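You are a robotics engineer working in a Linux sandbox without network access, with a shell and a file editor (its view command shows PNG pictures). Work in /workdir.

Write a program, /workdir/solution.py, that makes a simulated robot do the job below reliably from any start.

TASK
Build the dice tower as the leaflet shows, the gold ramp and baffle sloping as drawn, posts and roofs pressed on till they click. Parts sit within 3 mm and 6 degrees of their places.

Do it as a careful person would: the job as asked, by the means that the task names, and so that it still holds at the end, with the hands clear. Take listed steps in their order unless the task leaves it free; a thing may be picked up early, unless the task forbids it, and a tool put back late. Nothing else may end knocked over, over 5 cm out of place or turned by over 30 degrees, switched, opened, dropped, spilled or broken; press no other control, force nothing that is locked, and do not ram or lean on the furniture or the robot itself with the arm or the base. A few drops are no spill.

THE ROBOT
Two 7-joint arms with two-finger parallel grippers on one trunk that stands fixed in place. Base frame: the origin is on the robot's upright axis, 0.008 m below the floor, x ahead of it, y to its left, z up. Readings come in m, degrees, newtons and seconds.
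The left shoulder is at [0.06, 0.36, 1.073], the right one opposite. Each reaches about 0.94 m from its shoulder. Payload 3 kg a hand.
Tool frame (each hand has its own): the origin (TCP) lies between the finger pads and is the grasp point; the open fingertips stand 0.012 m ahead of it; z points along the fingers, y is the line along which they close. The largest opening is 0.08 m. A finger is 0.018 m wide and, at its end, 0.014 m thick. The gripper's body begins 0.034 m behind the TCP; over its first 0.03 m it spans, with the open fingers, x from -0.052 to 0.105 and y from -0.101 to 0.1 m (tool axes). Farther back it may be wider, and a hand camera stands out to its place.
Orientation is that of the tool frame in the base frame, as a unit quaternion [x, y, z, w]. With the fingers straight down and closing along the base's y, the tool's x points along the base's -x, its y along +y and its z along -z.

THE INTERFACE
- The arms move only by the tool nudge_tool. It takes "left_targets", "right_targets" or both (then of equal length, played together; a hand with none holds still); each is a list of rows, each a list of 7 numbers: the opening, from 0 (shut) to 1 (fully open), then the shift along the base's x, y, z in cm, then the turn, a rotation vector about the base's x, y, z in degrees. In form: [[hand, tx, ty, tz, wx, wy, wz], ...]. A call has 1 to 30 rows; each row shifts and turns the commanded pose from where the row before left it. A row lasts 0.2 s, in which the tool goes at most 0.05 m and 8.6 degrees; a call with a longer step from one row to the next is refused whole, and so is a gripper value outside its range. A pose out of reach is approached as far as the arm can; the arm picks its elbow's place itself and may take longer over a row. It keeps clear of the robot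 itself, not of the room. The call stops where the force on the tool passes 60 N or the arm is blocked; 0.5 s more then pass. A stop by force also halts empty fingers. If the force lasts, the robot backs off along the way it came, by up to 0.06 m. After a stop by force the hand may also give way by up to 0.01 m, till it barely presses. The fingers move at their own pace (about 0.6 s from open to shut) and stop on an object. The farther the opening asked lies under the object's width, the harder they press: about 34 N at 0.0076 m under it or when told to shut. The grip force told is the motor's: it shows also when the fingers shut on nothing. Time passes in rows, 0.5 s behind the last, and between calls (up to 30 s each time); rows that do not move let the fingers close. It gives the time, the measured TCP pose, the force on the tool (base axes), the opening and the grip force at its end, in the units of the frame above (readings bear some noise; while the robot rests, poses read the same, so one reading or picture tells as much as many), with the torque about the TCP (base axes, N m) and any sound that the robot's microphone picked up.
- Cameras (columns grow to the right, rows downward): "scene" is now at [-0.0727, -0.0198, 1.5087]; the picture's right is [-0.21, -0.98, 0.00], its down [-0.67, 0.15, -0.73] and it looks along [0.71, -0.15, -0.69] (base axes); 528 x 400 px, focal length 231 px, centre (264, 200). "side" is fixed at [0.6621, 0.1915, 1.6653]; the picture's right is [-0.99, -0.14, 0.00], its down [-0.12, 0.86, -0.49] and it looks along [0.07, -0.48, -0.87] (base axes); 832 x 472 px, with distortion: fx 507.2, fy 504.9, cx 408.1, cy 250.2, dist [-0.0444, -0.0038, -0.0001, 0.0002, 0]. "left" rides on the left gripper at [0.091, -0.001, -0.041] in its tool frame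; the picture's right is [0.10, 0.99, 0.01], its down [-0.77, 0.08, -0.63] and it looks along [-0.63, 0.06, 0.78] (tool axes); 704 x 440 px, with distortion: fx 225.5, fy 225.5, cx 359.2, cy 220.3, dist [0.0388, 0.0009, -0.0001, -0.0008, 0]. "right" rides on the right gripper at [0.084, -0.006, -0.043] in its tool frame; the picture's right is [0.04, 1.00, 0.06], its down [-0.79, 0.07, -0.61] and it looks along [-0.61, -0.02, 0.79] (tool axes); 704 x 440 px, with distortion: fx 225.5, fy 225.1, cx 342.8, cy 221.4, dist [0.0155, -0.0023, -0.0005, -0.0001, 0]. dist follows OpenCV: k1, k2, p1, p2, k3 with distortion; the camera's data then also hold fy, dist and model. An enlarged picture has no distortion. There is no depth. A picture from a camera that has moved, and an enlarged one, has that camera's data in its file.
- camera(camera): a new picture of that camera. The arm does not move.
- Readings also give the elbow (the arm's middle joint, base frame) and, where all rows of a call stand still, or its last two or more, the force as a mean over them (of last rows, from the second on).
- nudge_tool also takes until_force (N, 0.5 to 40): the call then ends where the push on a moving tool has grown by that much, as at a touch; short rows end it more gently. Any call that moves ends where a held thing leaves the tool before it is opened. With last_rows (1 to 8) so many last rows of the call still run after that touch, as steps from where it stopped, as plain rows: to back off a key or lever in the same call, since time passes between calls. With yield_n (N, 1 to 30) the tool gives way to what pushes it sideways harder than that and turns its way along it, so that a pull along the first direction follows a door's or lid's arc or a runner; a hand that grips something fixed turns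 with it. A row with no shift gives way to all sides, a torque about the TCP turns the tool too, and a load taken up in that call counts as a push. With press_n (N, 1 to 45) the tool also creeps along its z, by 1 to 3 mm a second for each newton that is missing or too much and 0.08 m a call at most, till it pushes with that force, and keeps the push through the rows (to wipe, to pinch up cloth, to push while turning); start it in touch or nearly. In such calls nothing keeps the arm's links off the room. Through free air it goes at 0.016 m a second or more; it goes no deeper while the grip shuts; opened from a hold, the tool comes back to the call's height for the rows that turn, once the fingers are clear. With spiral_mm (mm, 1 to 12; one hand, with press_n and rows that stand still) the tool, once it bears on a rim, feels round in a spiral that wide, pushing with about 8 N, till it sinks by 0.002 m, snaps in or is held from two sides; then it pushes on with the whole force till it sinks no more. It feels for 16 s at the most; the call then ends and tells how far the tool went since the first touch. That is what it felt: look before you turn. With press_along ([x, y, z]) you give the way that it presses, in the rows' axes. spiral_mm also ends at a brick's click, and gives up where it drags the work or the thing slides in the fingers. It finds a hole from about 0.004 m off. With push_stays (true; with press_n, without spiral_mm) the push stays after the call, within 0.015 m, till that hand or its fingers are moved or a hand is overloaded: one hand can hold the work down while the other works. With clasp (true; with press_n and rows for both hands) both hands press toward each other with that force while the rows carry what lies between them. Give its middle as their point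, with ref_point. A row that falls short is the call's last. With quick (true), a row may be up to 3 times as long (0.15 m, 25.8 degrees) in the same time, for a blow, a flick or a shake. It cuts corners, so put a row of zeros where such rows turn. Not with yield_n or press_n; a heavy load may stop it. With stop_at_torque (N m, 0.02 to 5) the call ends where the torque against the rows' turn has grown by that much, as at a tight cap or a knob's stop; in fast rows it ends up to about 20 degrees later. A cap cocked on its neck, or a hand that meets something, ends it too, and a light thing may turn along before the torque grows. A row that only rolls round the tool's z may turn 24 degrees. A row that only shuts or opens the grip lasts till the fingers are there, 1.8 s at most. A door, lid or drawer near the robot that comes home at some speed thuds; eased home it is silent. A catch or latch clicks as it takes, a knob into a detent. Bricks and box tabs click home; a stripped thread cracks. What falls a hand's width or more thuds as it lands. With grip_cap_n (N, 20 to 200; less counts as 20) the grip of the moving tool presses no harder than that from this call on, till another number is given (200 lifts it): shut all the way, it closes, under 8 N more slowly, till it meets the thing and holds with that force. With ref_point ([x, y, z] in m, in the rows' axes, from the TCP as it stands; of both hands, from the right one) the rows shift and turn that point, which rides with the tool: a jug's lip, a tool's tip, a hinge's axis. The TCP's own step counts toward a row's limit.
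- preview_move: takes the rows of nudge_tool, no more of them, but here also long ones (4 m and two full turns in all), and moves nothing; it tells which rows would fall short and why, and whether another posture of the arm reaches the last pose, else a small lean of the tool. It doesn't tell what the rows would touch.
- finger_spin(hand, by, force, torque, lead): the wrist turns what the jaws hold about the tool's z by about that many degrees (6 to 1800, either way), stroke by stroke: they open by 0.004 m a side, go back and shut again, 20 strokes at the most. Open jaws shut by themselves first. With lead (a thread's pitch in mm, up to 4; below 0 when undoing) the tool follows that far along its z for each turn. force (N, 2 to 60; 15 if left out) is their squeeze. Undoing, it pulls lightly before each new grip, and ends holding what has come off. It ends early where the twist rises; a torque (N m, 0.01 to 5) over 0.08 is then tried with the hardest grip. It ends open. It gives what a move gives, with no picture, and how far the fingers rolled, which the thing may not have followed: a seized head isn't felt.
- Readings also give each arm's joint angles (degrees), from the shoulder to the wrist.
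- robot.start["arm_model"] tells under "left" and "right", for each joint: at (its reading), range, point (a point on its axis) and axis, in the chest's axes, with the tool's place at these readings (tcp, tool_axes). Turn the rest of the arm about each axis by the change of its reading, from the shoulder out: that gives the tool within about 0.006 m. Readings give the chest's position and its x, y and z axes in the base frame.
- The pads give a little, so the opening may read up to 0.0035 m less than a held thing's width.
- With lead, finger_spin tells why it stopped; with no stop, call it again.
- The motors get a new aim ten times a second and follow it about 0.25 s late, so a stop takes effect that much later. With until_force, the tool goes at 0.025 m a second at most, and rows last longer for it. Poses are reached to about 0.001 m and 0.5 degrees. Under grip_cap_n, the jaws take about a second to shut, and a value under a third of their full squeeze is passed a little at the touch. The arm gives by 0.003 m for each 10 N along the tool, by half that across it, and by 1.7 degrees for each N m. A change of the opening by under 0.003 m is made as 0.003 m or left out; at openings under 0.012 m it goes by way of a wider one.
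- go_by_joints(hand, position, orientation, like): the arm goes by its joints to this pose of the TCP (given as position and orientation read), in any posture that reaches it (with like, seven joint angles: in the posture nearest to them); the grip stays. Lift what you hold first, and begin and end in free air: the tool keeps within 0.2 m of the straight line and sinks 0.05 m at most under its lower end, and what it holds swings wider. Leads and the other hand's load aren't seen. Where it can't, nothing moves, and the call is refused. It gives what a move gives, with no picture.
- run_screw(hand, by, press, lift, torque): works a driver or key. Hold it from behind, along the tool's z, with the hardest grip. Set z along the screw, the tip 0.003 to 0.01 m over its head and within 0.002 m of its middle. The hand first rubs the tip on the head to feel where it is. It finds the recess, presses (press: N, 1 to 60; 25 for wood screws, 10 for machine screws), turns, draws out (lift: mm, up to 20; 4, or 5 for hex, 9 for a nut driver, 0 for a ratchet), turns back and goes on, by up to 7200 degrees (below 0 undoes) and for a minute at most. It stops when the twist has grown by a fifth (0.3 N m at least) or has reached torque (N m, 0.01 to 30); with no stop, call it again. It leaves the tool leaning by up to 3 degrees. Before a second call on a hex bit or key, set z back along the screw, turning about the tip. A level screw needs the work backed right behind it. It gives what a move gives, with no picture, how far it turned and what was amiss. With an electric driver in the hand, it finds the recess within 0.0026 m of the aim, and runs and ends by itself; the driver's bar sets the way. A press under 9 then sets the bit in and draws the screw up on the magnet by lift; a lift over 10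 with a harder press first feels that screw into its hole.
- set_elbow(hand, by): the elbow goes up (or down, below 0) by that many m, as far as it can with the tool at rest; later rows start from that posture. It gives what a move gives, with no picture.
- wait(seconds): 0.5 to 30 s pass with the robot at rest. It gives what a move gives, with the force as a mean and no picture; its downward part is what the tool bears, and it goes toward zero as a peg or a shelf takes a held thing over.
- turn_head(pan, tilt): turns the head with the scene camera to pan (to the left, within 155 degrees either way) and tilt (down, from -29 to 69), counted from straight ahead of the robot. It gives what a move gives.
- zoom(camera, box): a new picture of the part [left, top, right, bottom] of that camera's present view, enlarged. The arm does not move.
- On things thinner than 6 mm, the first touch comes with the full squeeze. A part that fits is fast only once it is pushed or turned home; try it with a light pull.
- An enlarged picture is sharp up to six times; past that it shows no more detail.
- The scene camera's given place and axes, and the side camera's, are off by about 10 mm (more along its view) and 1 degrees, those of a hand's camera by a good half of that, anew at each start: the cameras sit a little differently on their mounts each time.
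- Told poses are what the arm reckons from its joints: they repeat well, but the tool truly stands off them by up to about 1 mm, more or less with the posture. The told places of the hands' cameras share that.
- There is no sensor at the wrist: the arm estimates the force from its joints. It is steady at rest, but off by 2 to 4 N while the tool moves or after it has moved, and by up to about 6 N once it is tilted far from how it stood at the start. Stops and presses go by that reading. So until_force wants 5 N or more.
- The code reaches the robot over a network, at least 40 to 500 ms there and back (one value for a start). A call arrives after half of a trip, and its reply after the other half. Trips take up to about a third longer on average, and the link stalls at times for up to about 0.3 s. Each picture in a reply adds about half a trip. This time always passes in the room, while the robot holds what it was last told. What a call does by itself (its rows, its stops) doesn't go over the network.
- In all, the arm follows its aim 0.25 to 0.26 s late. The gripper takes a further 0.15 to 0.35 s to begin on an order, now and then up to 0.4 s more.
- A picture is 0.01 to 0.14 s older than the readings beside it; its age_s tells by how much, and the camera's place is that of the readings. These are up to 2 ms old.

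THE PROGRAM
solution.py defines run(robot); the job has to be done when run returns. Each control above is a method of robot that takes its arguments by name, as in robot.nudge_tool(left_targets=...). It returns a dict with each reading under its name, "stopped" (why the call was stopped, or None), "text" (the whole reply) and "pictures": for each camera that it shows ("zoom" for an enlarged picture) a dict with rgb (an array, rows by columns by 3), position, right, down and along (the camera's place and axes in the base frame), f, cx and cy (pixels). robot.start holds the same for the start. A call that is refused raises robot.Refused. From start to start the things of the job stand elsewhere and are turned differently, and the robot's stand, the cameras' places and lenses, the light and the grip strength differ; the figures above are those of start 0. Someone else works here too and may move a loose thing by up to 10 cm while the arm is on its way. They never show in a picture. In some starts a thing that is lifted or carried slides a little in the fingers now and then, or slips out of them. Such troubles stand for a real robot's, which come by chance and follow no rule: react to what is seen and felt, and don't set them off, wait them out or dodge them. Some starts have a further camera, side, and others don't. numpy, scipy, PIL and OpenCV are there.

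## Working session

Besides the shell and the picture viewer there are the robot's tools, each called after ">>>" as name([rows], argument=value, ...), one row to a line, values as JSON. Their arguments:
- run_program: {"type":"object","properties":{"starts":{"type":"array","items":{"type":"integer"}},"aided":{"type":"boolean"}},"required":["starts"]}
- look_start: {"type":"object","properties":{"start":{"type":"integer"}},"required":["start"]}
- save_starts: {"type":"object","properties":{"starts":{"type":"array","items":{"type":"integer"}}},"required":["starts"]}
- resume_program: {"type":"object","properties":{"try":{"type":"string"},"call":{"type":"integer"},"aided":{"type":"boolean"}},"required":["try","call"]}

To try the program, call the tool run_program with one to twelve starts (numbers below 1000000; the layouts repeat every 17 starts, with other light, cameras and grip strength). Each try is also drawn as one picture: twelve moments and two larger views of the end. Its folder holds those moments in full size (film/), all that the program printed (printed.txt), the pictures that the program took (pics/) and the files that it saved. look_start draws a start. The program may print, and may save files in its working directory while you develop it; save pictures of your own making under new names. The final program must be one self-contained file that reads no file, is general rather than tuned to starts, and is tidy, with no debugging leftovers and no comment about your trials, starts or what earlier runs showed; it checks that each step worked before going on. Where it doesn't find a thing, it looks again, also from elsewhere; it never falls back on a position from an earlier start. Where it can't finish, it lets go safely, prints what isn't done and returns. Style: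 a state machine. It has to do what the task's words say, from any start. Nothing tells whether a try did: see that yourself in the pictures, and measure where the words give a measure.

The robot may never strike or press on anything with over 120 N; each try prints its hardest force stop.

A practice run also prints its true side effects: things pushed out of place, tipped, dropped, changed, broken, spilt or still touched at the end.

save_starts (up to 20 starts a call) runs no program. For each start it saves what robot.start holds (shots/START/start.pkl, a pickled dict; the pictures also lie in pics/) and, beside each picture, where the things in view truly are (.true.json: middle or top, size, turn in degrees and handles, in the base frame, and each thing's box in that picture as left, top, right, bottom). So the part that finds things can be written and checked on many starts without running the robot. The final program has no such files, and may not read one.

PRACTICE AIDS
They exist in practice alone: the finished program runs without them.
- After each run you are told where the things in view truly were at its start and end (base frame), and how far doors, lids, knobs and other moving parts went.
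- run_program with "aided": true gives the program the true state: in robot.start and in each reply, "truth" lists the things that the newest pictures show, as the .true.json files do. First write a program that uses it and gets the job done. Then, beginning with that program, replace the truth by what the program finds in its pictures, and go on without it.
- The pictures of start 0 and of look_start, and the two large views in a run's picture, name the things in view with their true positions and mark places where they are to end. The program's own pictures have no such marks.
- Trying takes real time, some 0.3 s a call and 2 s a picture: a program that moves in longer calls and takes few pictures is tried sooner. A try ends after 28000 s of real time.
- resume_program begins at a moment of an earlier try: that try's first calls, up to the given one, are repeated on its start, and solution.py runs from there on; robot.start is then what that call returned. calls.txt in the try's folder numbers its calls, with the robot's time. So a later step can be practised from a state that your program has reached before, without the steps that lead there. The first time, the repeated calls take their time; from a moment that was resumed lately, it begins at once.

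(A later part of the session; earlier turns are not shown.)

>>> run_program(starts=[1,3,6,7,9,11,12,13], aided=true)

```text
start 1: the program ran to its end; ended at 4193 s after 1153 calls; force stops 0; side effects: none; picture: runs/023_start1/film.png
truly, at the start (base frame, m): tower courtyard middle [0.784, -0.042, 0.75], turned -90.0 degrees; dice ramp middle [0.862, 0.29, 0.751], turned -48.0 degrees; gate wall middle [0.778, 0.162, 0.764], turned 96.0 degrees; window wall middle [0.735, 0.158, 0.764], turned 96.0 degrees; plain wall middle [0.738, -0.314, 0.764], turned 96.0 degrees; window wall middle [0.821, 0.167, 0.764], turned 96.0 degrees; plain wall middle [0.692, 0.154, 0.764], turned 96.0 degrees; window wall middle [0.823, -0.305, 0.764], turned -84.0 degrees; plain wall middle [0.781, -0.31, 0.764], turned 96.0 degrees; window wall middle [0.866, -0.301, 0.764], turned -84.0 degrees; dice baffle middle [0.662, 0.271, 0.75], turned -49.0 degrees; battlement crown middle [0.779, -0.455, 0.745], turned -98.0 degrees; grooved post middle [0.702, 0.055, 0.802], turned -84.0 degrees; grooved post middle [0.745, 0.059, 0.802], turned -84.0 degrees; grooved post middle [0.788, 0.063, 0.802], turned -84.0 degrees; grooved post middle [0.83, 0.067, 0.802], turned -84.0 degrees
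truly, at the end (base frame, m): tower courtyard middle [0.61, -0.049, 0.75], turned 7.0 degrees; dice ramp middle [0.604, -0.006, 0.763], turned 7.0 degrees; gate wall middle [0.813, 0.372, 0.737], turned -24.0 degrees; window wall middle [0.735, 0.158, 0.764], turned 96.0 degrees; plain wall middle [0.738, -0.314, 0.764], turned 96.0 degrees; window wall middle [0.822, 0.167, 0.764], turned 96.0 degrees; plain wall middle [0.692, 0.154, 0.764], turned 96.0 degrees; window wall middle [0.823, -0.305, 0.764], turned -84.0 degrees; plain wall middle [0.781, -0.31, 0.764], turned 96.0 degrees; window wall middle [0.866, -0.301, 0.764], turned -84.0 degrees; dice baffle middle [0.662, 0.271, 0.75], turned -49.0 degrees; battlement crown middle [0.779, -0.455, 0.745], turned -98.0 degrees; grooved post middle [0.637, 0.036, 0.804], turned -83.0 degrees; grooved post middle [0.646, -0.037, 0.804], turned -173.0 degrees; grooved post middle [0.573, -0.047, 0.804], turned -172.0 degrees; grooved post middle [0.563, 0.027, 0.804], turned -172.0 degrees
troubles 14 parts 5 calls 1153 secs 5441

start 3: the program ran to its end; ended at 647 s after 237 calls; force stops 0; side effects: keep post2 is still touched; picture: runs/023_start3/film.png
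truly, at the start (base frame, m): tower courtyard middle [0.828, -0.185, 0.749], turned -131.0 degrees; dice ramp middle [0.783, 0.135, 0.75], turned -86.0 degrees; gate wall middle [0.814, 0.046, 0.762], turned -91.0 degrees; window wall middle [0.855, 0.045, 0.762], turned -91.0 degrees; plain wall middle [0.773, 0.047, 0.762], turned -91.0 degrees; window wall middle [0.762, -0.423, 0.762], turned -91.0 degrees; plain wall middle [0.721, -0.422, 0.762], turned -91.0 degrees; window wall middle [0.803, -0.424, 0.762], turned -91.0 degrees; plain wall middle [0.732, 0.048, 0.762], turned -91.0 degrees; window wall middle [0.844, -0.425, 0.762], turned -91.0 degrees; dice baffle middle [0.637, 0.152, 0.749], turned -101.0 degrees; battlement crown middle [0.731, -0.574, 0.743], turned -107.0 degrees; grooved post middle [0.73, -0.052, 0.798], turned -91.0 degrees; grooved post middle [0.771, -0.053, 0.798], turned -91.0 degrees; grooved post middle [0.812, -0.054, 0.798], turned -91.0 degrees; grooved post middle [0.853, -0.055, 0.798], turned -91.0 degrees
truly, at the end (base frame, m): tower courtyard middle [0.621, -0.025, 0.749], turned 178.0 degrees; dice ramp middle [0.62, -0.067, 0.761], turned 178.0 degrees; gate wall middle [0.814, 0.046, 0.762], turned -91.0 degrees; window wall middle [0.855, 0.045, 0.762], turned -91.0 degrees; plain wall middle [0.773, 0.047, 0.762], turned -91.0 degrees; window wall middle [0.762, -0.423, 0.762], turned -91.0 degrees; plain wall middle [0.721, -0.422, 0.762], turned -91.0 degrees; window wall middle [0.803, -0.424, 0.762], turned -91.0 degrees; plain wall middle [0.732, 0.048, 0.762], turned -91.0 degrees; window wall middle [0.844, -0.425, 0.762], turned -91.0 degrees; dice baffle middle [0.637, 0.152, 0.749], turned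 -101.0 degrees; battlement crown middle [0.731, -0.574, 0.743], turned -107.0 degrees; grooved post middle [0.585, -0.031, 0.8], turned -2.0 degrees; grooved post middle [0.583, -0.101, 0.8], turned -1.0 degrees; grooved post middle [0.784, 0.18, 0.897], turned 144.0 degrees; grooved post middle [0.853, -0.055, 0.798], turned -91.0 degrees
IndexError('list index out of range')
troubles 1 parts 3 calls 237 secs 1238

start 6: the program ran to its end; ended at 1396 s after 507 calls; force stops 0; side effects: none; picture: runs/023_start6/film.png
truly, at the start (base frame, m): tower courtyard middle [0.728, -0.226, 0.761], turned -96.0 degrees; dice ramp middle [0.844, 0.102, 0.762], turned -86.0 degrees; gate wall middle [0.816, 0.019, 0.775], turned -96.0 degrees; window wall middle [0.73, 0.028, 0.775], turned -96.0 degrees; plain wall middle [0.771, -0.449, 0.775], turned 84.0 degrees; window wall middle [0.728, -0.444, 0.775], turned -96.0 degrees; plain wall middle [0.684, -0.44, 0.775], turned -96.0 degrees; window wall middle [0.86, 0.015, 0.775], turned 84.0 degrees; plain wall middle [0.814, -0.453, 0.775], turned 84.0 degrees; window wall middle [0.773, 0.023, 0.775], turned 84.0 degrees; dice baffle middle [0.73, 0.2, 0.761], turned -107.0 degrees; battlement crown middle [0.799, -0.568, 0.756], turned -115.0 degrees; grooved post middle [0.72, -0.072, 0.814], turned -96.0 degrees; grooved post middle [0.763, -0.076, 0.814], turned -96.0 degrees; grooved post middle [0.807, -0.08, 0.814], turned -96.0 degrees; grooved post middle [0.85, -0.085, 0.814], turned -96.0 degrees
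truly, at the end (base frame, m): tower courtyard middle [0.617, -0.132, 0.761], turned 171.0 degrees; dice ramp middle [0.61, -0.176, 0.774], turned 171.0 degrees; gate wall middle [0.816, 0.019, 0.775], turned -96.0 degrees; window wall middle [0.73, 0.028, 0.775], turned -96.0 degrees; plain wall middle [0.771, -0.449, 0.775], turned 84.0 degrees; window wall middle [0.728, -0.444, 0.775], turned -96.0 degrees; plain wall middle [0.684, -0.44, 0.775], turned -96.0 degrees; window wall middle [0.86, 0.015, 0.775], turned 84.0 degrees; plain wall middle [0.814, -0.453, 0.775], turned 84.0 degrees; window wall middle [0.773, 0.023, 0.775], turned 84.0 degrees; dice baffle middle [0.73, 0.2, 0.761], turned -107.0 degrees; battlement crown middle [0.799, -0.568, 0.756], turned -115.0 degrees; grooved post middle [0.579, -0.133, 0.816], turned -9.0 degrees; grooved post middle [0.567, -0.207, 0.816], turned -9.0 degrees; grooved post middle [0.859, -0.052, 0.756], turned -104.0 degrees; grooved post middle [0.653, -0.144, 0.816], turned -9.0 degrees
The tower is not finished: the hands find no way to fit the post. Not fitted: post, gate wall, plain wall, plain wall, plain wall, baffle, window wall, window wall, window wall, window wall, crown, roof, roof, roof, roof.
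troubles 10 parts 4 calls 507 secs 2642

start 7: the program ran to its end; ended at 591 s after 218 calls; force stops 0; side effects: keep post0 is still touched; picture: runs/023_start7/film.png
truly, at the start (base frame, m): tower courtyard middle [0.67, -0.286, 0.754], turned -117.0 degrees; dice ramp middle [0.848, -0.03, 0.755], turned -107.0 degrees; gate wall middle [0.709, -0.077, 0.768], turned -102.0 degrees; window wall middle [0.61, -0.536, 0.768], turned -102.0 degrees; plain wall middle [0.789, -0.094, 0.768], turned -102.0 degrees; window wall middle [0.69, -0.554, 0.768], turned 78.0 degrees; plain wall middle [0.65, -0.545, 0.768], turned -102.0 degrees; window wall middle [0.749, -0.086, 0.768], turned 78.0 degrees; plain wall middle [0.829, -0.103, 0.768], turned -102.0 degrees; window wall middle [0.73, -0.562, 0.768], turned -102.0 degrees; dice baffle middle [0.641, 0.036, 0.754], turned -108.0 degrees; battlement crown middle [0.744, -0.659, 0.749], turned -74.0 degrees; grooved post middle [0.688, -0.175, 0.804], turned -102.0 degrees; grooved post middle [0.728, -0.183, 0.804], turned -102.0 degrees; grooved post middle [0.768, -0.192, 0.804], turned -102.0 degrees; grooved post middle [0.808, -0.201, 0.804], turned -102.0 degrees
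truly, at the end (base frame, m): tower courtyard middle [0.673, -0.286, 0.754], turned -117.0 degrees; dice ramp middle [0.71, -0.305, 0.767], turned -117.0 degrees; gate wall middle [0.709, -0.077, 0.768], turned -102.0 degrees; window wall middle [0.61, -0.536, 0.768], turned -102.0 degrees; plain wall middle [0.789, -0.094, 0.768], turned -102.0 degrees; window wall middle [0.69, -0.554, 0.768], turned 78.0 degrees; plain wall middle [0.65, -0.545, 0.768], turned -102.0 degrees; window wall middle [0.749, -0.086, 0.768], turned 78.0 degrees; plain wall middle [0.829, -0.103, 0.768], turned -102.0 degrees; window wall middle [0.73, -0.562, 0.768], turned -102.0 degrees; dice baffle middle [0.641, 0.036, 0.754], turned -108.0 degrees; battlement crown middle [0.744, -0.659, 0.749], turned -74.0 degrees; grooved post middle [0.495, -0.67, 0.902], turned 84.0 degrees; grooved post middle [0.695, -0.258, 0.806], turned -27.0 degrees; grooved post middle [0.758, -0.29, 0.806], turned -27.0 degrees; grooved post middle [0.808, -0.201, 0.804], turned -102.0 degrees
IndexError('list index out of range')
troubles 1 parts 3 calls 218 secs 1136

start 9: the program ran to its end; ended at 4440 s after 1407 calls; force stops 0; side effects: none; picture: runs/023_start9/film.png
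truly, at the start (base frame, m): tower courtyard middle [0.789, -0.15, 0.751], turned -62.0 degrees; dice ramp middle [0.833, 0.278, 0.752], turned -81.0 degrees; gate wall middle [0.756, -0.371, 0.765], turned -89.0 degrees; window wall middle [0.712, -0.371, 0.765], turned -89.0 degrees; plain wall middle [0.752, 0.099, 0.765], turned -89.0 degrees; window wall middle [0.708, 0.099, 0.765], turned -89.0 degrees; plain wall middle [0.796, 0.1, 0.765], turned -89.0 degrees; window wall middle [0.8, -0.37, 0.765], turned -89.0 degrees; plain wall middle [0.84, 0.1, 0.765], turned -89.0 degrees; window wall middle [0.844, -0.37, 0.765], turned -89.0 degrees; dice baffle middle [0.686, 0.217, 0.751], turned -116.0 degrees; battlement crown middle [0.813, -0.528, 0.745], turned -39.0 degrees; grooved post middle [0.709, -0.001, 0.804], turned -89.0 degrees; grooved post middle [0.753, -0.001, 0.804], turned -89.0 degrees; grooved post middle [0.797, 0.0, 0.804], turned -89.0 degrees; grooved post middle [0.841, 0.0, 0.804], turned -89.0 degrees
truly, at the end (base frame, m): tower courtyard middle [0.613, -0.003, 0.751], turned 179.0 degrees; dice ramp middle [0.613, -0.047, 0.764], turned 179.0 degrees; gate wall middle [0.613, -0.009, 0.777], turned 179.0 degrees; window wall middle [0.712, -0.371, 0.765], turned -89.0 degrees; plain wall middle [0.574, -0.047, 0.777], turned -91.0 degrees; window wall middle [0.677, 0.234, 0.738], turned 92.0 degrees; plain wall middle [0.65, -0.048, 0.777], turned -91.0 degrees; window wall middle [0.8, -0.37, 0.765], turned -89.0 degrees; plain wall middle [0.612, -0.086, 0.777], turned -1.0 degrees; window wall middle [0.844, -0.37, 0.765], turned -89.0 degrees; dice baffle middle [0.613, -0.047, 0.817], turned 179.0 degrees; battlement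 crown middle [0.813, -0.528, 0.745], turned -39.0 degrees; grooved post middle [0.575, -0.009, 0.806], turned -1.0 degrees; grooved post middle [0.651, -0.011, 0.806], turned -1.0 degrees; grooved post middle [0.574, -0.085, 0.806], turned 179.0 degrees; grooved post middle [0.649, -0.086, 0.806], turned -1.0 degrees
troubles 8 parts 10 calls 1407 secs 5623

start 11: the program ran to its end; ended at 1892 s after 801 calls; force stops 0; side effects: none; picture: runs/023_start11/film.png
truly, at the start (base frame, m): tower courtyard middle [0.754, -0.109, 0.76], turned -65.0 degrees; dice ramp middle [0.874, -0.229, 0.761], turned -114.0 degrees; gate wall middle [0.851, -0.365, 0.773], turned -89.0 degrees; window wall middle [0.726, -0.368, 0.773], turned -89.0 degrees; plain wall middle [0.757, 0.103, 0.773], turned -89.0 degrees; window wall middle [0.768, -0.367, 0.773], turned -89.0 degrees; plain wall middle [0.799, 0.104, 0.773], turned -89.0 degrees; window wall middle [0.84, 0.105, 0.773], turned -89.0 degrees; plain wall middle [0.715, 0.102, 0.773], turned -89.0 degrees; window wall middle [0.809, -0.366, 0.773], turned -89.0 degrees; dice baffle middle [0.652, 0.246, 0.76], turned -65.0 degrees; battlement crown middle [0.809, -0.53, 0.755], turned -115.0 degrees; grooved post middle [0.718, 0.002, 0.811], turned -89.0 degrees; grooved post middle [0.759, 0.003, 0.811], turned -89.0 degrees; grooved post middle [0.801, 0.004, 0.811], turned -89.0 degrees; grooved post middle [0.843, 0.005, 0.811], turned -89.0 degrees
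truly, at the end (base frame, m): tower courtyard middle [0.609, 0.027, 0.76], turned 2.0 degrees; dice ramp middle [0.608, 0.069, 0.772], turned 2.0 degrees; gate wall middle [0.609, 0.033, 0.785], turned -178.0 degrees; window wall middle [0.609, 0.033, 0.836], turned -178.0 degrees; plain wall middle [0.607, 0.106, 0.785], turned 2.0 degrees; window wall middle [0.644, 0.071, 0.836], turned -88.0 degrees; plain wall middle [0.572, 0.068, 0.785], turned -88.0 degrees; window wall middle [0.607, 0.106, 0.836], turned -178.0 degrees; plain wall middle [0.644, 0.071, 0.785], turned 92.0 degrees; window wall middle [0.572, 0.069, 0.836], turned -88.0 degrees; dice baffle middle [0.608, 0.071, 0.823], turned 2.0 degrees; battlement crown middle [0.609, 0.07, 0.869], turned -88.0 degrees; grooved post middle [0.645, 0.035, 0.813], turned 92.0 degrees; grooved post middle [0.571, 0.104, 0.813], turned -178.0 degrees; grooved post middle [0.573, 0.032, 0.813], turned -178.0 degrees; grooved post middle [0.643, 0.107, 0.813], turned -178.0 degrees
troubles 4 parts 19 calls 801 secs 2947

start 12: the program ran to its end; ended at 1141 s after 378 calls; force stops 0; side effects: none; picture: runs/023_start12/film.png
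truly, at the start (base frame, m): tower courtyard middle [0.828, -0.161, 0.749], turned -83.0 degrees; dice ramp middle [0.911, 0.165, 0.75], turned -76.0 degrees; gate wall middle [0.791, -0.403, 0.762], turned -91.0 degrees; window wall middle [0.708, -0.401, 0.762], turned -91.0 degrees; plain wall middle [0.833, -0.404, 0.762], turned 89.0 degrees; window wall middle [0.75, -0.402, 0.762], turned -91.0 degrees; plain wall middle [0.761, 0.068, 0.762], turned -91.0 degrees; window wall middle [0.844, 0.066, 0.762], turned -91.0 degrees; plain wall middle [0.72, 0.069, 0.762], turned -91.0 degrees; window wall middle [0.803, 0.067, 0.762], turned 89.0 degrees; dice baffle middle [0.72, 0.211, 0.749], turned -129.0 degrees; battlement crown middle [0.63, -0.521, 0.744], turned -96.0 degrees; grooved post middle [0.717, -0.031, 0.799], turned -91.0 degrees; grooved post middle [0.759, -0.032, 0.799], turned -91.0 degrees; grooved post middle [0.8, -0.033, 0.799], turned -91.0 degrees; grooved post middle [0.842, -0.034, 0.799], turned -91.0 degrees
truly, at the end (base frame, m): tower courtyard middle [0.62, -0.079, 0.749], turned 179.0 degrees; dice ramp middle [0.619, -0.121, 0.761], turned 179.0 degrees; gate wall middle [0.791, -0.403, 0.762], turned -91.0 degrees; window wall middle [0.708, -0.401, 0.762], turned -91.0 degrees; plain wall middle [0.833, -0.404, 0.762], turned 89.0 degrees; window wall middle [0.75, -0.402, 0.762], turned -91.0 degrees; plain wall middle [0.761, 0.068, 0.762], turned -91.0 degrees; window wall middle [0.844, 0.066, 0.762], turned -91.0 degrees; plain wall middle [0.72, 0.069, 0.762], turned -91.0 degrees; window wall middle [0.803, 0.067, 0.762], turned 89.0 degrees; dice baffle middle [0.72, 0.211, 0.749], turned -129.0 degrees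; battlement crown middle [0.63, -0.521, 0.744], turned -96.0 degrees; grooved post middle [0.583, -0.157, 0.801], turned -1.0 degrees; grooved post middle [0.584, -0.085, 0.801], turned -1.0 degrees; grooved post middle [0.656, -0.086, 0.801], turned -1.0 degrees; grooved post middle [0.878, -0.005, 0.743], turned 153.0 degrees
The tower is not finished: the hands find no way to fit the post. Not fitted: post, gate wall, plain wall, plain wall, plain wall, baffle, window wall, window wall, window wall, window wall, crown, roof, roof, roof, roof.
troubles 6 parts 4 calls 378 secs 2432

start 13: the program ran to its end; ended at 801 s after 282 calls; force stops 0; side effects: none; picture: runs/023_start13/film.png
truly, at the start (base frame, m): tower courtyard middle [0.684, -0.159, 0.76], turned -95.0 degrees; dice ramp middle [0.84, 0.163, 0.761], turned -73.0 degrees; gate wall middle [0.816, -0.425, 0.773], turned 88.0 degrees; window wall middle [0.692, -0.421, 0.773], turned -92.0 degrees; plain wall middle [0.79, 0.046, 0.773], turned -92.0 degrees; window wall middle [0.749, 0.047, 0.773], turned -92.0 degrees; plain wall middle [0.734, -0.423, 0.773], turned -92.0 degrees; window wall middle [0.775, -0.424, 0.773], turned -92.0 degrees; plain wall middle [0.832, 0.044, 0.773], turned -92.0 degrees; window wall middle [0.708, 0.048, 0.773], turned 88.0 degrees; dice baffle middle [0.607, 0.11, 0.76], turned -117.0 degrees; battlement crown middle [0.637, -0.606, 0.755], turned -111.0 degrees; grooved post middle [0.705, -0.052, 0.81], turned -92.0 degrees; grooved post middle [0.746, -0.053, 0.81], turned -92.0 degrees; grooved post middle [0.787, -0.054, 0.81], turned -92.0 degrees; grooved post middle [0.828, -0.056, 0.81], turned -92.0 degrees
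truly, at the end (base frame, m): tower courtyard middle [0.597, -0.086, 0.76], turned 176.0 degrees; dice ramp middle [0.595, -0.128, 0.772], turned 176.0 degrees; gate wall middle [0.816, -0.425, 0.773], turned 88.0 degrees; window wall middle [0.692, -0.421, 0.773], turned -92.0 degrees; plain wall middle [0.79, 0.046, 0.773], turned -92.0 degrees; window wall middle [0.749, 0.047, 0.773], turned -92.0 degrees; plain wall middle [0.734, -0.423, 0.773], turned -92.0 degrees; window wall middle [0.775, -0.424, 0.773], turned -92.0 degrees; plain wall middle [0.832, 0.044, 0.773], turned -92.0 degrees; window wall middle [0.708, 0.048, 0.773], turned 88.0 degrees; dice baffle middle [0.607, 0.11, 0.76], turned -117.0 degrees; battlement crown middle [0.637, -0.606, 0.755], turned -111.0 degrees; grooved post middle [0.755, -0.006, 0.755], turned 174.0 degrees; grooved post middle [0.627, -0.166, 0.812], turned -4.0 degrees; grooved post middle [0.561, -0.09, 0.812], turned -4.0 degrees; grooved post middle [0.632, -0.095, 0.812], turned -4.0 degrees
The tower is not finished: the hands find no way to fit the post. Not fitted: post, gate wall, plain wall, plain wall, plain wall, baffle, window wall, window wall, window wall, window wall, crown, roof, roof, roof, roof.
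troubles 4 parts 4 calls 282 secs 1847
```

```bash
cd /workdir && ls && ls runs | tail -20 && wc -l src/* && cat dev/lg.sh && cat dev/build.sh && cat dev/resume.sh
```

```text
dev
mont.py
pics
runs
shots
solution.py
src
start0
summ.py
summ2.py
v
021_start20
021_start22
021_start23
021_start24
021_start25
021_start27
021_start28
021_start29
021_start30
021_start31
021_start32
021_start43
023_start1
023_start11
023_start12
023_start13
023_start3
023_start6
023_start7
023_start9
   211 src/10_geometry.py
   189 src/20_kit.py
   266 src/30_vision.py
   112 src/35_search.py
   183 src/40_arm.py
   140 src/50_table.py
   465 src/60_scout.py
   402 src/70_planner.py
   240 src/80_handling.py
   134 src/90_job.py
  2342 total
#!/bin/bash
# lg.sh run from to [grep -v pattern]
awk -v a=$2 -v b=$3 '{s=$0; gsub(/[\[\]]/," ",s); split(s,f," "); if ($0 !~ /^\[/) {if (on) print} else {on=(f[1]+0>=a && f[1]+0<=b); if (on) print}}' /workdir/runs/$1/log.txt | sed -e 's/^\[ *\([0-9]*\) *[0-9]*s\]/\1/; s/  */ /g; s/\[ /[/g; s/ \]/]/g; s/stopped in row \([0-9]*\).*changed[^|]*/row \1/; s/\([0-9]\.[0-9]\)[0-9]\( -\?[0-9]\+\.[0-9]*\)\{0\}\b\(XX\)/\1/g; s/vs truth/T/; s/until_force/uf/' | grep -Ev "${4:-^$}" | cut -c1-200
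#!/bin/bash
# usage: build.sh runfile  (dev build)   |  build.sh final
cd /workdir
export OMP_NUM_THREADS=1 OPENBLAS_NUM_THREADS=1
if [ "$1" = final ]; then cat src/[0-9]*.py > /tmp/sol.py; else cat src/[0-9]*.py dev/hooks.py "$@" > /tmp/sol.py; fi
mkdir -p /tmp/t && cd /tmp/t && python3 -c "
import time; t=time.time()
exec(open('/tmp/sol.py').read()); Kit(.96); print('import ok', round(time.time()-t,1))" && cp /tmp/sol.py /workdir/solution.py
#!/bin/bash
# usage: resume.sh run call [parts]
cd /workdir
python3 -c "
import pickle,base64
d=pickle.load(open('runs/$1/states.pkl','rb'))[$2]
open('/tmp/resume.py','w').write('RESUME=%r\nPARTS=${3:-99}\n'%base64.b64encode(pickle.dumps(d)))" && dev/build.sh /tmp/resume.py dev/run_job.py
```

```bash
cd /workdir && for d in runs/023_*; do echo == $d; ls $d | head -20; grep -n -A25 "Traceback" $d/log.txt | tail -30; done 2>&1 | cut -c1-200 | head -120
```

```text
== runs/023_start1
calls.txt
film
film.png
log.txt
pics
printed.txt
solution.py
states.pkl
table.pkl
trace.pkl
views.pkl
== runs/023_start11
calls.txt
film
film.png
log.txt
pics
printed.txt
solution.py
states.pkl
table.pkl
trace.pkl
views.pkl
== runs/023_start12
calls.txt
film
film.png
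log.txt
pics
printed.txt
solution.py
states.pkl
table.pkl
trace.pkl
views.pkl
== runs/023_start13
calls.txt
film
film.png
log.txt
pics
printed.txt
solution.py
states.pkl
table.pkl
trace.pkl
views.pkl
== runs/023_start3
calls.txt
film
film.png
log.txt
pics
printed.txt
solution.py
states.pkl
table.pkl
trace.pkl
views.pkl
107:[237 1238s] Traceback (most recent call last):
108-  File "solution.py", line 2472, in run
109-    n = len(job.troubles); state = job.advance(state)
110-                                   ~~~~~~~~~~~^^^^^^^
111-  File "solution.py", line 2240, in advance
112-    return state()
113-  File "solution.py", line 2296, in set_down
114-    self.handling.set_down()
115-    ~~~~~~~~~~~~~~~~~~~~~~^^
116-  File "solution.py", line 2172, in set_down
117-    self.carry_over()
118-    ~~~~~~~~~~~~~~~^^
119-  File "solution.py", line 2419, in g
120-    after(b, r, *a, **k); return r
121-    ~~~~~^^^^^^^^^^^^^^^
122-  File "solution.py", line 2439, in <lambda>
123-    around(Handling, 'carry_over', lambda h, *a: _SAVE.update(refits=[]), lambda b, r, h, *a: log('  in hand', six(h.held @ h.grip.pose), hyp(), 'w %.1f' % h.arm.width, vs_truth(h.thing)))
124-                                                                                                                                          ~~~^^
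125-  File "solution.py", line 2427, in hyp
126-    def hyp(): r = _SAVE['refits']; return [r[0], max(r[1:4]), max(r[4:7])] + r[7:]
127-                                            ~^^^
128-IndexError: list index out of range
129-
== runs/023_start6
calls.txt
film
film.png
log.txt
pics
printed.txt
solution.py
states.pkl
table.pkl
trace.pkl
views.pkl
== runs/023_start7
calls.txt
film
film.png
log.txt
pics
printed.txt
solution.py
states.pkl
table.pkl
trace.pkl
views.pkl
116:[218 1136s] Traceback (most recent call last):
117-  File "solution.py", line 2472, in run
118-    n = len(job.troubles); state = job.advance(state)
119-                                   ~~~~~~~~~~~^^^^^^^
120-  File "solution.py", line 2240, in advance
121-    return state()
122-  File "solution.py", line 2296, in set_down
123-    self.handling.set_down()
124-    ~~~~~~~~~~~~~~~~~~~~~~^^
125-  File "solution.py", line 2172, in set_down
126-    self.carry_over()
127-    ~~~~~~~~~~~~~~~^^
128-  File "solution.py", line 2419, in g
```

```bash
cd /workdir && cat src/10_geometry.py src/20_kit.py
```

```text
import contextlib
import copy
import functools
import itertools
from dataclasses import dataclass, replace

import cv2
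import numpy as np
from scipy import ndimage
from scipy.spatial import ConvexHull
from scipy.spatial.transform import Rotation

# Lengths are in millimetres and angles in degrees. A pose is a 4 x 4 matrix.


# ---------------------------------------------------------------- geometry

UP = np.array([0.0, 0.0, 1.0])


def shift(x=0.0, y=0.0, z=0.0):
    pose = np.eye(4)
    pose[:3, 3] = x, y, z
    return pose


def turn(x=0.0, y=0.0, z=0.0):
    """The pose that turns by this rotation vector."""
    pose = np.eye(4)
    pose[:3, :3] = cv2.Rodrigues(np.radians([float(x), float(y), float(z)]))[0]
    return pose


def moved(values):
    """The pose of three shifts and a rotation vector."""
    return shift(*values[:3]) @ turn(*values[3:6])


def about(point, change):
    """The change made about this point rather than the origin."""
    return shift(*point) @ change @ shift(*-point)


def swell(factor):
    return np.diag([factor, factor, factor, 1.0])


def inverse(pose):
    return np.linalg.inv(pose)


def frame_of(origin, x, y):
    pose = np.zeros(np.shape(origin)[:-1] + (4, 4))
    pose[..., :3, :] = np.stack([x, y, np.cross(x, y), origin], -1)
    pose[..., 3, 3] = 1
    return pose


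def carry(pose, points):
    """The points as a pose carries them, or as each of a stack of poses does."""
    offset = pose[:3, 3] if pose.ndim == 2 else pose[..., None, :3, 3]
    return np.asarray(points, float) @ np.swapaxes(pose[..., :3, :3], -1, -2) + offset


def place_of(pose):
    return pose[:3, 3].copy()


def yaw_of(pose):
    return float(np.degrees(np.arctan2(pose[1, 0], pose[0, 0])))


def tilt_of(pose):
    return float(np.degrees(np.arccos(np.clip(pose[2, 2], -1, 1))))


def turn_between(a, b):
    """The rotation vector, in base axes, that takes pose a to pose b."""
    return Rotation.from_matrix(b[:3, :3] @ a[:3, :3].T).as_rotvec(degrees=True)


def length(vectors):
    return np.linalg.norm(vectors, axis=-1)


def dot(a, b):
    return (a * b).sum(-1)


def unit(vectors):
    return vectors / np.maximum(length(vectors), 1e-12)[..., None]


def wrap(angle, period=360.0):
    return (angle + period / 2) % period - period / 2


def box(x0, x1, y0, y1, z0, z1):
    return np.array(list(itertools.product((x0, x1), (y0, y1), (z0, z1))), float)


def ring(radius, z, x=0.0, y=0.0, sides=24):
    angles = np.arange(sides) * 2 * np.pi / sides
    return np.c_[x + radius * np.cos(angles), y + radius * np.sin(angles), np.full(sides, z)]


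def prism(profile, y0, y1):
    return np.array([(x, y, z) for x, z in profile for y in (y0, y1)], float)


def hull(*corners):
    return np.vstack(corners)


def four_ways(solids):
    return [carry(turn(z=90 * k), solid) for k in range(4) for solid in solids]


def outline(corners, closed=True):
    corners = np.asarray(corners, float)
    return list(zip(corners, np.roll(corners, -1, axis=0)))[:None if closed else -1]


def rectangle(x0, x1, y0, y1):
    return np.array([(x0, y0, 0), (x1, y0, 0), (x1, y1, 0), (x0, y1, 0)], float)


def span(reach, step):
    return np.arange(-(reach // step), reach // step + 1) * float(step)


def grid(*axes):
    return np.stack(np.meshgrid(*axes, indexing='ij'), -1).reshape(-1, len(axes)).astype(float)


def surface(solids, spacing):
    """Points all over the faces of convex solids."""
    points = []
    for solid in solids:
        for a, b, c in solid[ConvexHull(solid).simplices]:
            steps = np.linspace(0, 1, 2 + int(2 * max(length(b - a), length(c - a)) / spacing))
            shares = grid(steps, steps)
            points.append(a + shares[shares.sum(1) < 1.001] @ [b - a, c - a])
    points = np.vstack(points)
    return np.vstack([points[np.unique(np.round(points / spacing), axis=0, return_index=True)[1]], *solids])


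def chord(planes, starts, ways, grow=0.0):
    """How far from their starts lines enter a convex solid, grown by so much, and leave it."""
    rate = ways @ planes[:, :3].T
    rate[abs(rate) < 1e-9] = 1e-9
    meet = (grow - planes[:, 3] - starts @ planes[:, :3].T) / rate
    return np.where(rate < 0, meet, -np.inf).max(-1), np.where(rate > 0, meet, np.inf).min(-1)


class Shape:
    """A union of convex solids, with points along the edges that a camera can see."""

    def __init__(self, solids, marks=(), scale=1.0, spacing=1.5):
        self.solids = [np.asarray(solid, float) * scale for solid in solids]
        self.corners = np.vstack(self.solids)
        self.middle = (self.corners.min(0) + self.corners.max(0)) / 2
        self.radius = length(self.corners - self.middle).max()
        meshes = [ConvexHull(solid) for solid in self.solids]
        self.planes = [np.unique(mesh.equations.round(6), axis=0) for mesh in meshes]
        rows = []
        for mesh in meshes:
            for face, neighbours in enumerate(mesh.neighbors):
                for corner, other in enumerate(neighbours):
                    one, two = mesh.equations[face, :3], mesh.equations[other, :3]
                    if other > face and one @ two < 0.9999:
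                        a, b = mesh.points[np.delete(mesh.simplices[face], corner)]
                        rows += self._along(a, b, one, two, spacing)
        rows = np.array(rows)
        filled = self._filled_around(rows[:, 0], rows[:, 1], rows[:, 2])
        smooth = (rows[:, 2] * rows[:, 3]).sum(1) > 0.94
        real = np.where(smooth, filled < 0.56, (abs(filled - 0.5) > 0.04) & (filled < 0.9))
        rows, smooth, filled = rows[real], smooth[real], filled[real]
        drawn = [row for a, b in marks
                 for row in self._along(a * scale, b * scale, np.zeros(3), np.zeros(3), spacing)]
        rows = np.concatenate([rows, np.reshape(drawn, (-1, 4, 3))])
        self.points, self.tangents, self.face_a, self.face_b = rows.transpose(1, 0, 2)
        self.smooth = np.r_[smooth, np.zeros(len(drawn), bool)]
        self.hollow = np.r_[filled > 0.56, np.zeros(len(drawn), bool)]
        self.drawn = np.arange(len(rows)) >= len(smooth)

    @staticmethod
    def _along(a, b, face_a, face_b, spacing):
        count = max(1, int(round(length(b - a) / spacing)))
        return [(a + (b - a) * (k + 0.5) / count, unit(b - a), face_a, face_b) for k in range(count)]

    def _filled_around(self, points, tangents, normals):
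        """The share of a small circle round each edge point that lies in the shape."""
        angles = (np.arange(36) + 0.5)[:, None, None] * np.pi / 18
        circle = points + 0.1 * (np.cos(angles) * normals + np.sin(angles) * np.cross(tangents, normals))
        return (self.distance(circle.reshape(-1, 3)) < 0).reshape(36, -1).mean(0)

    def distance(self, points):
        """How far each point is outside the shape at least; below zero inside."""
        return np.min([(points @ planes[:, :3].T + planes[:, 3]).max(1) for planes in self.planes], axis=0)

    def hides(self, points, eye, grow):
        """Which points the shape, grown by so much, hides from the eye."""
        hidden = np.zeros(len(points), bool)
        rays = unit(points - eye)
        reach = length(points - eye)
        near = np.flatnonzero(length(np.cross(rays, self.middle - eye)) < self.radius + 2 * abs(grow))
        for planes in self.planes if len(near) else ():
            enter, leave = chord(planes, eye, rays[near], grow)
            hidden[near] |= enter.clip(0) < np.minimum(leave, reach[near] - 0.2)
        return hidden


# ----------------------------------------------------------------- the kit

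DOWN = turn(y=180)
PAD_MIDDLE = 3.0
PLINTH = 16.0
CORNER = 38.0
SLOTS = (-66.0, -22.0, 22.0, 66.0)
SLOT_FLOOR = 4.0
SIDELONG = [lean for lean in span(145, 5) if abs(lean) > 30]


@dataclass(eq=False)
class Grip:
    """The tool's pose in a part's frame, the width there, and how much less this grip is liked.

    In a shallow grip the fingertips stand on what the part lies on. In a rough
    one the part may shift as the fingers close, so it is only carried off.
    """
    pose: np.ndarray
    width: float
    cost: float
    shallow: bool = False
    rough: bool = False

    @property
    def opening(self):
        return max(self.width + 9, 15.0)


class Kind:
    """A sort of part.

    Its turns leave it looking the same. It is gripped by its holds, and when
    it has fallen by its rescues too. Its rests are how it can be let go on the
    table, upright first, and relay is what such a stop costs. By its tops a
    fingertip can draw it along while it stands.
    """

    def __init__(self, name, colour, scale, solids, marks=(), turns=1, holds=(), rescues=(), tips=((0, 0),), pale=(),
                 tops=(), relay=12.0):
        self.name, self.colour, self.scale, self.relay = name, colour, scale, relay
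        self.tops = [(np.multiply(point, scale), cost) for point, cost in tops]
        self.shape = Shape([*solids, *pale], marks, scale)
        self.pale = [Shape([solid], (), scale) for solid in pale]
        self.turns = [turn(z=360 * k / turns) for k in range(turns)]
        self.grips = [grip for hold in holds for grip in self._grips(*hold)]
        self.usual = len(self.grips)
        self.grips += [grip for hold in rescues for grip in self._grips(*hold)
                       if BODY.distance(carry(inverse(grip.pose), self.shape.points[::5])).min() > 4]
        self.costs = np.array([grip.cost for grip in self.grips])
        self.tools = np.array([[twist @ grip.pose for twist in self.turns] for grip in self.grips])
        self.rests = [self.lying(turn(*tip)) for tip in tips]

    def _grips(self, point, headings, leans, width, cost, shallow=False):
        for heading, lean in itertools.product(headings, leans):
            pose = shift(*np.multiply(point, self.scale)) @ turn(z=heading) @ turn(y=-lean) @ DOWN @ shift(z=-PAD_MIDDLE)
            if shallow:
                side = np.sign(lean)
                beyond = (side * carry(pose, TIP)[:, 0]).max() - (side * self.shape.corners[:, 0]).max()
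                pose = shift(-side * (beyond + 0.5)) @ pose
            yield Grip(pose, width * self.scale, cost, shallow)

    def lying(self, attitude):
        """The pose in this attitude with the middle over the origin and the lowest corner at its height."""
        x, y, _ = carry(attitude, self.shape.middle)
        return shift(-x, -y, -carry(attitude, self.shape.corners)[:, 2].min()) @ attitude


@dataclass(eq=False)
class Seat:
    """A part's place in the courtyard's frame.

    Ledges are the heights over that place at which a badly aimed part lands.
    From as high as slide the part is guided, and gets home by itself.
    """
    kind: Kind
    pose: np.ndarray
    ledges: tuple
    slide: float
    clicks: bool


class Kit:
    """The parts at the size that this kit has, and the leaflet's steps."""

    def __init__(self, scale):
        self.scale = scale
        self.courtyard = self._courtyard()
        self.ramp, self.baffle = self._ramp(), self._baffle()
        self.post, self.crown, self.roof = self._post(), self._crown(), self._roof()
        self.gate, self.plain, self.window = map(self._wall, ('gate wall', 'plain wall', 'window wall'))
        self.post_rack = Kind('post rack', 'warm', scale, [box(-93, 93, -18, 18, 0, 15)], turns=2)
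        self.wall_rack = Kind('wall rack', 'warm', scale, [box(-88, 88, -42, 42, 0, 15)], turns=2)
        self.leaflet = self._leaflet()
        sides = range(4)
        self.steps = [
            self._seats(self.ramp, (0, 0, -3), [0], [3]),
            self._seats(self.post, (CORNER, CORNER, -10), sides, [10], clicks=True),
            self._seats(self.gate, (-CORNER, 0, 0), [0], [119, 105], slide=90),
            self._seats(self.plain, (-CORNER, 0, 0), [1, 2, 3], [119, 105], slide=90),
            self._seats(self.baffle, (0, 0, 50), [0], [69, 55], slide=8),
            self._seats(self.window, (-CORNER, 0, 54), sides, [65, 51], slide=36),
            self._seats(self.crown, (0, 0, 105), [0], [14]),
            self._seats(self.roof, (CORNER, CORNER, 110), sides, [9], clicks=True)]
        self.parts = [step[0].kind for step in self.steps]

    def _seats(self, kind, place, sides, ledges, slide=0, clicks=False):
        return [Seat(kind, turn(z=90 * side) @ shift(*np.multiply(place, self.scale)),
                     tuple(np.multiply(ledges, self.scale)), slide * self.scale, clicks) for side in sides]

    def _courtyard(self):
        """Its origin is the tower's middle on the plinth, with the lawn toward -x."""
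        solids = [box(-56, 56, -56, 56, -14, 0), box(-146, -56, -56, 56, -14, -10), box(-146, -140, -56, 56, -14, 10)]
        solids += [box(-146, -140, y, y + 12, 10, 14) for y in range(-56, 45, 20)]
        for y in (-56, 50):
            solids.append(box(-146, -58, y, y + 6, -14, 10))
            solids += [box(x, x + 12, y, y + 6, 10, 14) for x in range(-130, -69, 20)]
        hollows = [rectangle(-27.5, 27.5, -25.5, 25.5)] + four_ways([rectangle(28.7, 47.3, 28.7, 47.3)])
        holds = [((x, y, 4), (0, 180), (-15, 0, 15), 6, cost) for x, cost in ((-72, 0), (-114, 2)) for y in (-53, 53)]
        holds.append(((-143, 0, 4), (90, 270), (-15, 0, 15), 6, 4))
        return Kind('courtyard', 'green', self.scale, solids, sum(map(outline, hollows), []), holds=holds)

    @staticmethod
    def _leaflet():
        """A tent card with its foot at the origin, cut in slices so that a height map follows its slope."""
        slope = carry(turn(y=30), [0, 0, 1])[::2]
        steps = np.linspace(0, 296, 21)
        solids = [prism([low * slope, high * slope, (high * slope[0], 0), (low * slope[0], 0)], -205, 205)
                  for low, high in zip(steps, steps[1:])]
        lines = [((0, -196, z), (0, 196, z)) for z in (9.5, 94, 180, 265)]
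        lines += [((0, y, 94), (0, y, 265)) for y in span(196, 98)]
        return Kind('leaflet', 'blue', 1.0, solids, carry(turn(y=30), lines))

    def _ramp(self):
        wedge = prism([(-27, 0), (-27, 4.5), (17, 32), (27, 32), (27, 0)], -25, 25)
        holds = [((x, 0, z), (0, 180), span(48, 8), 50, cost)
                 for x, z, cost in ((12, 18, 0), (17, 28, 1.5), (0, 17, 2), (-10, 15, 6))]
        tops = [((22, 0, 32), 0), ((20, -17, 32), 5), ((20, 17, 32), 5)]
        rescues = [((x, y, z), (heading, heading + 180), span(175, 7), width, cost) for x, y, z, heading, width, cost in (
            (12, 0, 16, 0, 50, 1), (0, 0, 10, 0, 50, 2), (0, -12, 4, 90, 54, 5), (0, 12, 4, 90, 54, 5))]
        return Kind('ramp', 'warm', self.scale, [wedge], holds=holds, rescues=rescues, tops=tops,
                    tips=((0, 0), (0, 25), (0, -25), (25, 0), (-25, 0), (0, 90)))

    def _baffle(self):
        solids = [box(-43, -24, -28.2, 28.2, 0, 4), box(24, 43, -28.2, 28.2, 0, 4),
                  box(-24, 24, 24, 43, 0, 4), box(-24, 24, -43, -24, 0, 4),
                  prism([(-27, 0), (-27, 30), (-20, 30), (-1, 5), (-1, 0)], -24, 24)]
        holds = [((-13, 0, z), (0, 180), span(40, 5), 48, cost) for z, cost in ((17, 0), (23, 1))]
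        return Kind('baffle', 'warm', self.scale, solids, holds=holds, tops=[((34, 0, 4), 0), ((-23.5, 0, 30), 2)])

    def _post(self):
        solids = four_ways([hull(box(2.45, 9, 2.45, 9, 10, 111), box(4.3, 9, 4.3, 9, 115, 115))])
        solids += [box(-9, 9, -9, 9, 0.7, 10), box(-4.7, 4.7, -4.7, 4.7, 0, 115),
                   hull(ring(4, 115), ring(4, 126), ring(2.6, 129))]
        rescues = [((0, 0, z), (0,), SIDELONG, 18, 1, True) for z in (102, 80, 55, 20)]
        return Kind('post', 'blue', self.scale, solids, turns=4, holds=[((0, 0, 102), (0,), span(50, 5), 18, 0)],
                    rescues=rescues, tips=((0, 0), (0, 90)))

    def _wall(self, name):
        gate = name == 'gate wall'
        jamb = hull(box(-2.1, 2.1, 20, 30.6, 0, 50), box(-1.7, 1.7, 33, 33, 2, 48))
        solids = [box(-2.1, 2.1, -20, 20, 40 if gate else 0, 50), jamb, jamb * [1, -1, 1]]
        lines = [((20 if gate else 11, z), (30.2, z)) for z in grid([10, 20, 30, 40], [-0.3, 0.3]).sum(1)]
        lines += [((30.2, 0), (30.2, 50)), ((20, 10), (20, 20)), ((20, 30), (20, 40)), ((10, 40), (10, 50))]
        if name == 'window wall':
            lines += outline([(0, 11.5), (8, 11.5), (8, 29), (5, 35), (0, 39)], closed=False)
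            lines += outline([(10.7, 10), (10.7, 33), (6.5, 39), (0, 43)], closed=False)
        joints = [np.c_[[x, x], line] * [1, side, 1] for line in lines for x in (-2.1, 2.1) for side in (-1, 1)]
        holds = [((0, 0, 43), (90,), span(20, 10), 4, 0), ((0, 0, 44), (0,), span(50, 5), 66, 1)]
        rescues = [((0, 0, z), (0,), leans, 66, cost, shallow) for z in (44, 32, 20, 8)
                   for leans, cost, shallow in ((span(170, 10), 2, False), (SIDELONG, 4, True))]
        return Kind(name, None, self.scale, solids, joints, turns=2, holds=holds, rescues=rescues,
                    tips=((0, 0), (0, 90)), relay=40.0)

    def _crown(self):
        side = [box(27, 52, -52, 52, 0, 5), box(46, 52, -22, 22, 5, 14)]
        side += [box(46, 52, y, y + 10, 14, 19) for y in (-22, -5, 12)]
        holes = sum(map(outline, four_ways([ring(4.7, 5, CORNER, CORNER)])), [])
        return Kind('crown', 'blue', self.scale, four_ways(side), holes, turns=4,
                    holds=[((49, 0, 17), (90, 270), span(20, 10), 6, 0)],
                    tops=[(point, 0) for point in four_ways([(33, 0, 5)])])

    def _roof(self):
        solids = [hull(ring(12.55, 16), ring(6, 26.6)), hull(ring(6, 26.6), ring(0.8, 40))]
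        return Kind('roof', 'red', self.scale, solids, turns=24, holds=[((0, 0, 15), (0,), span(36, 12), 24.5, 0)],
                    rescues=[((0, 0, 13), (0,), span(175, 5), 24.5, 2)], tips=((0, 0), (0, 15), (0, 30), (0, 117)),
                    pale=[hull(ring(12.1, 0), ring(12.1, 16))])
```

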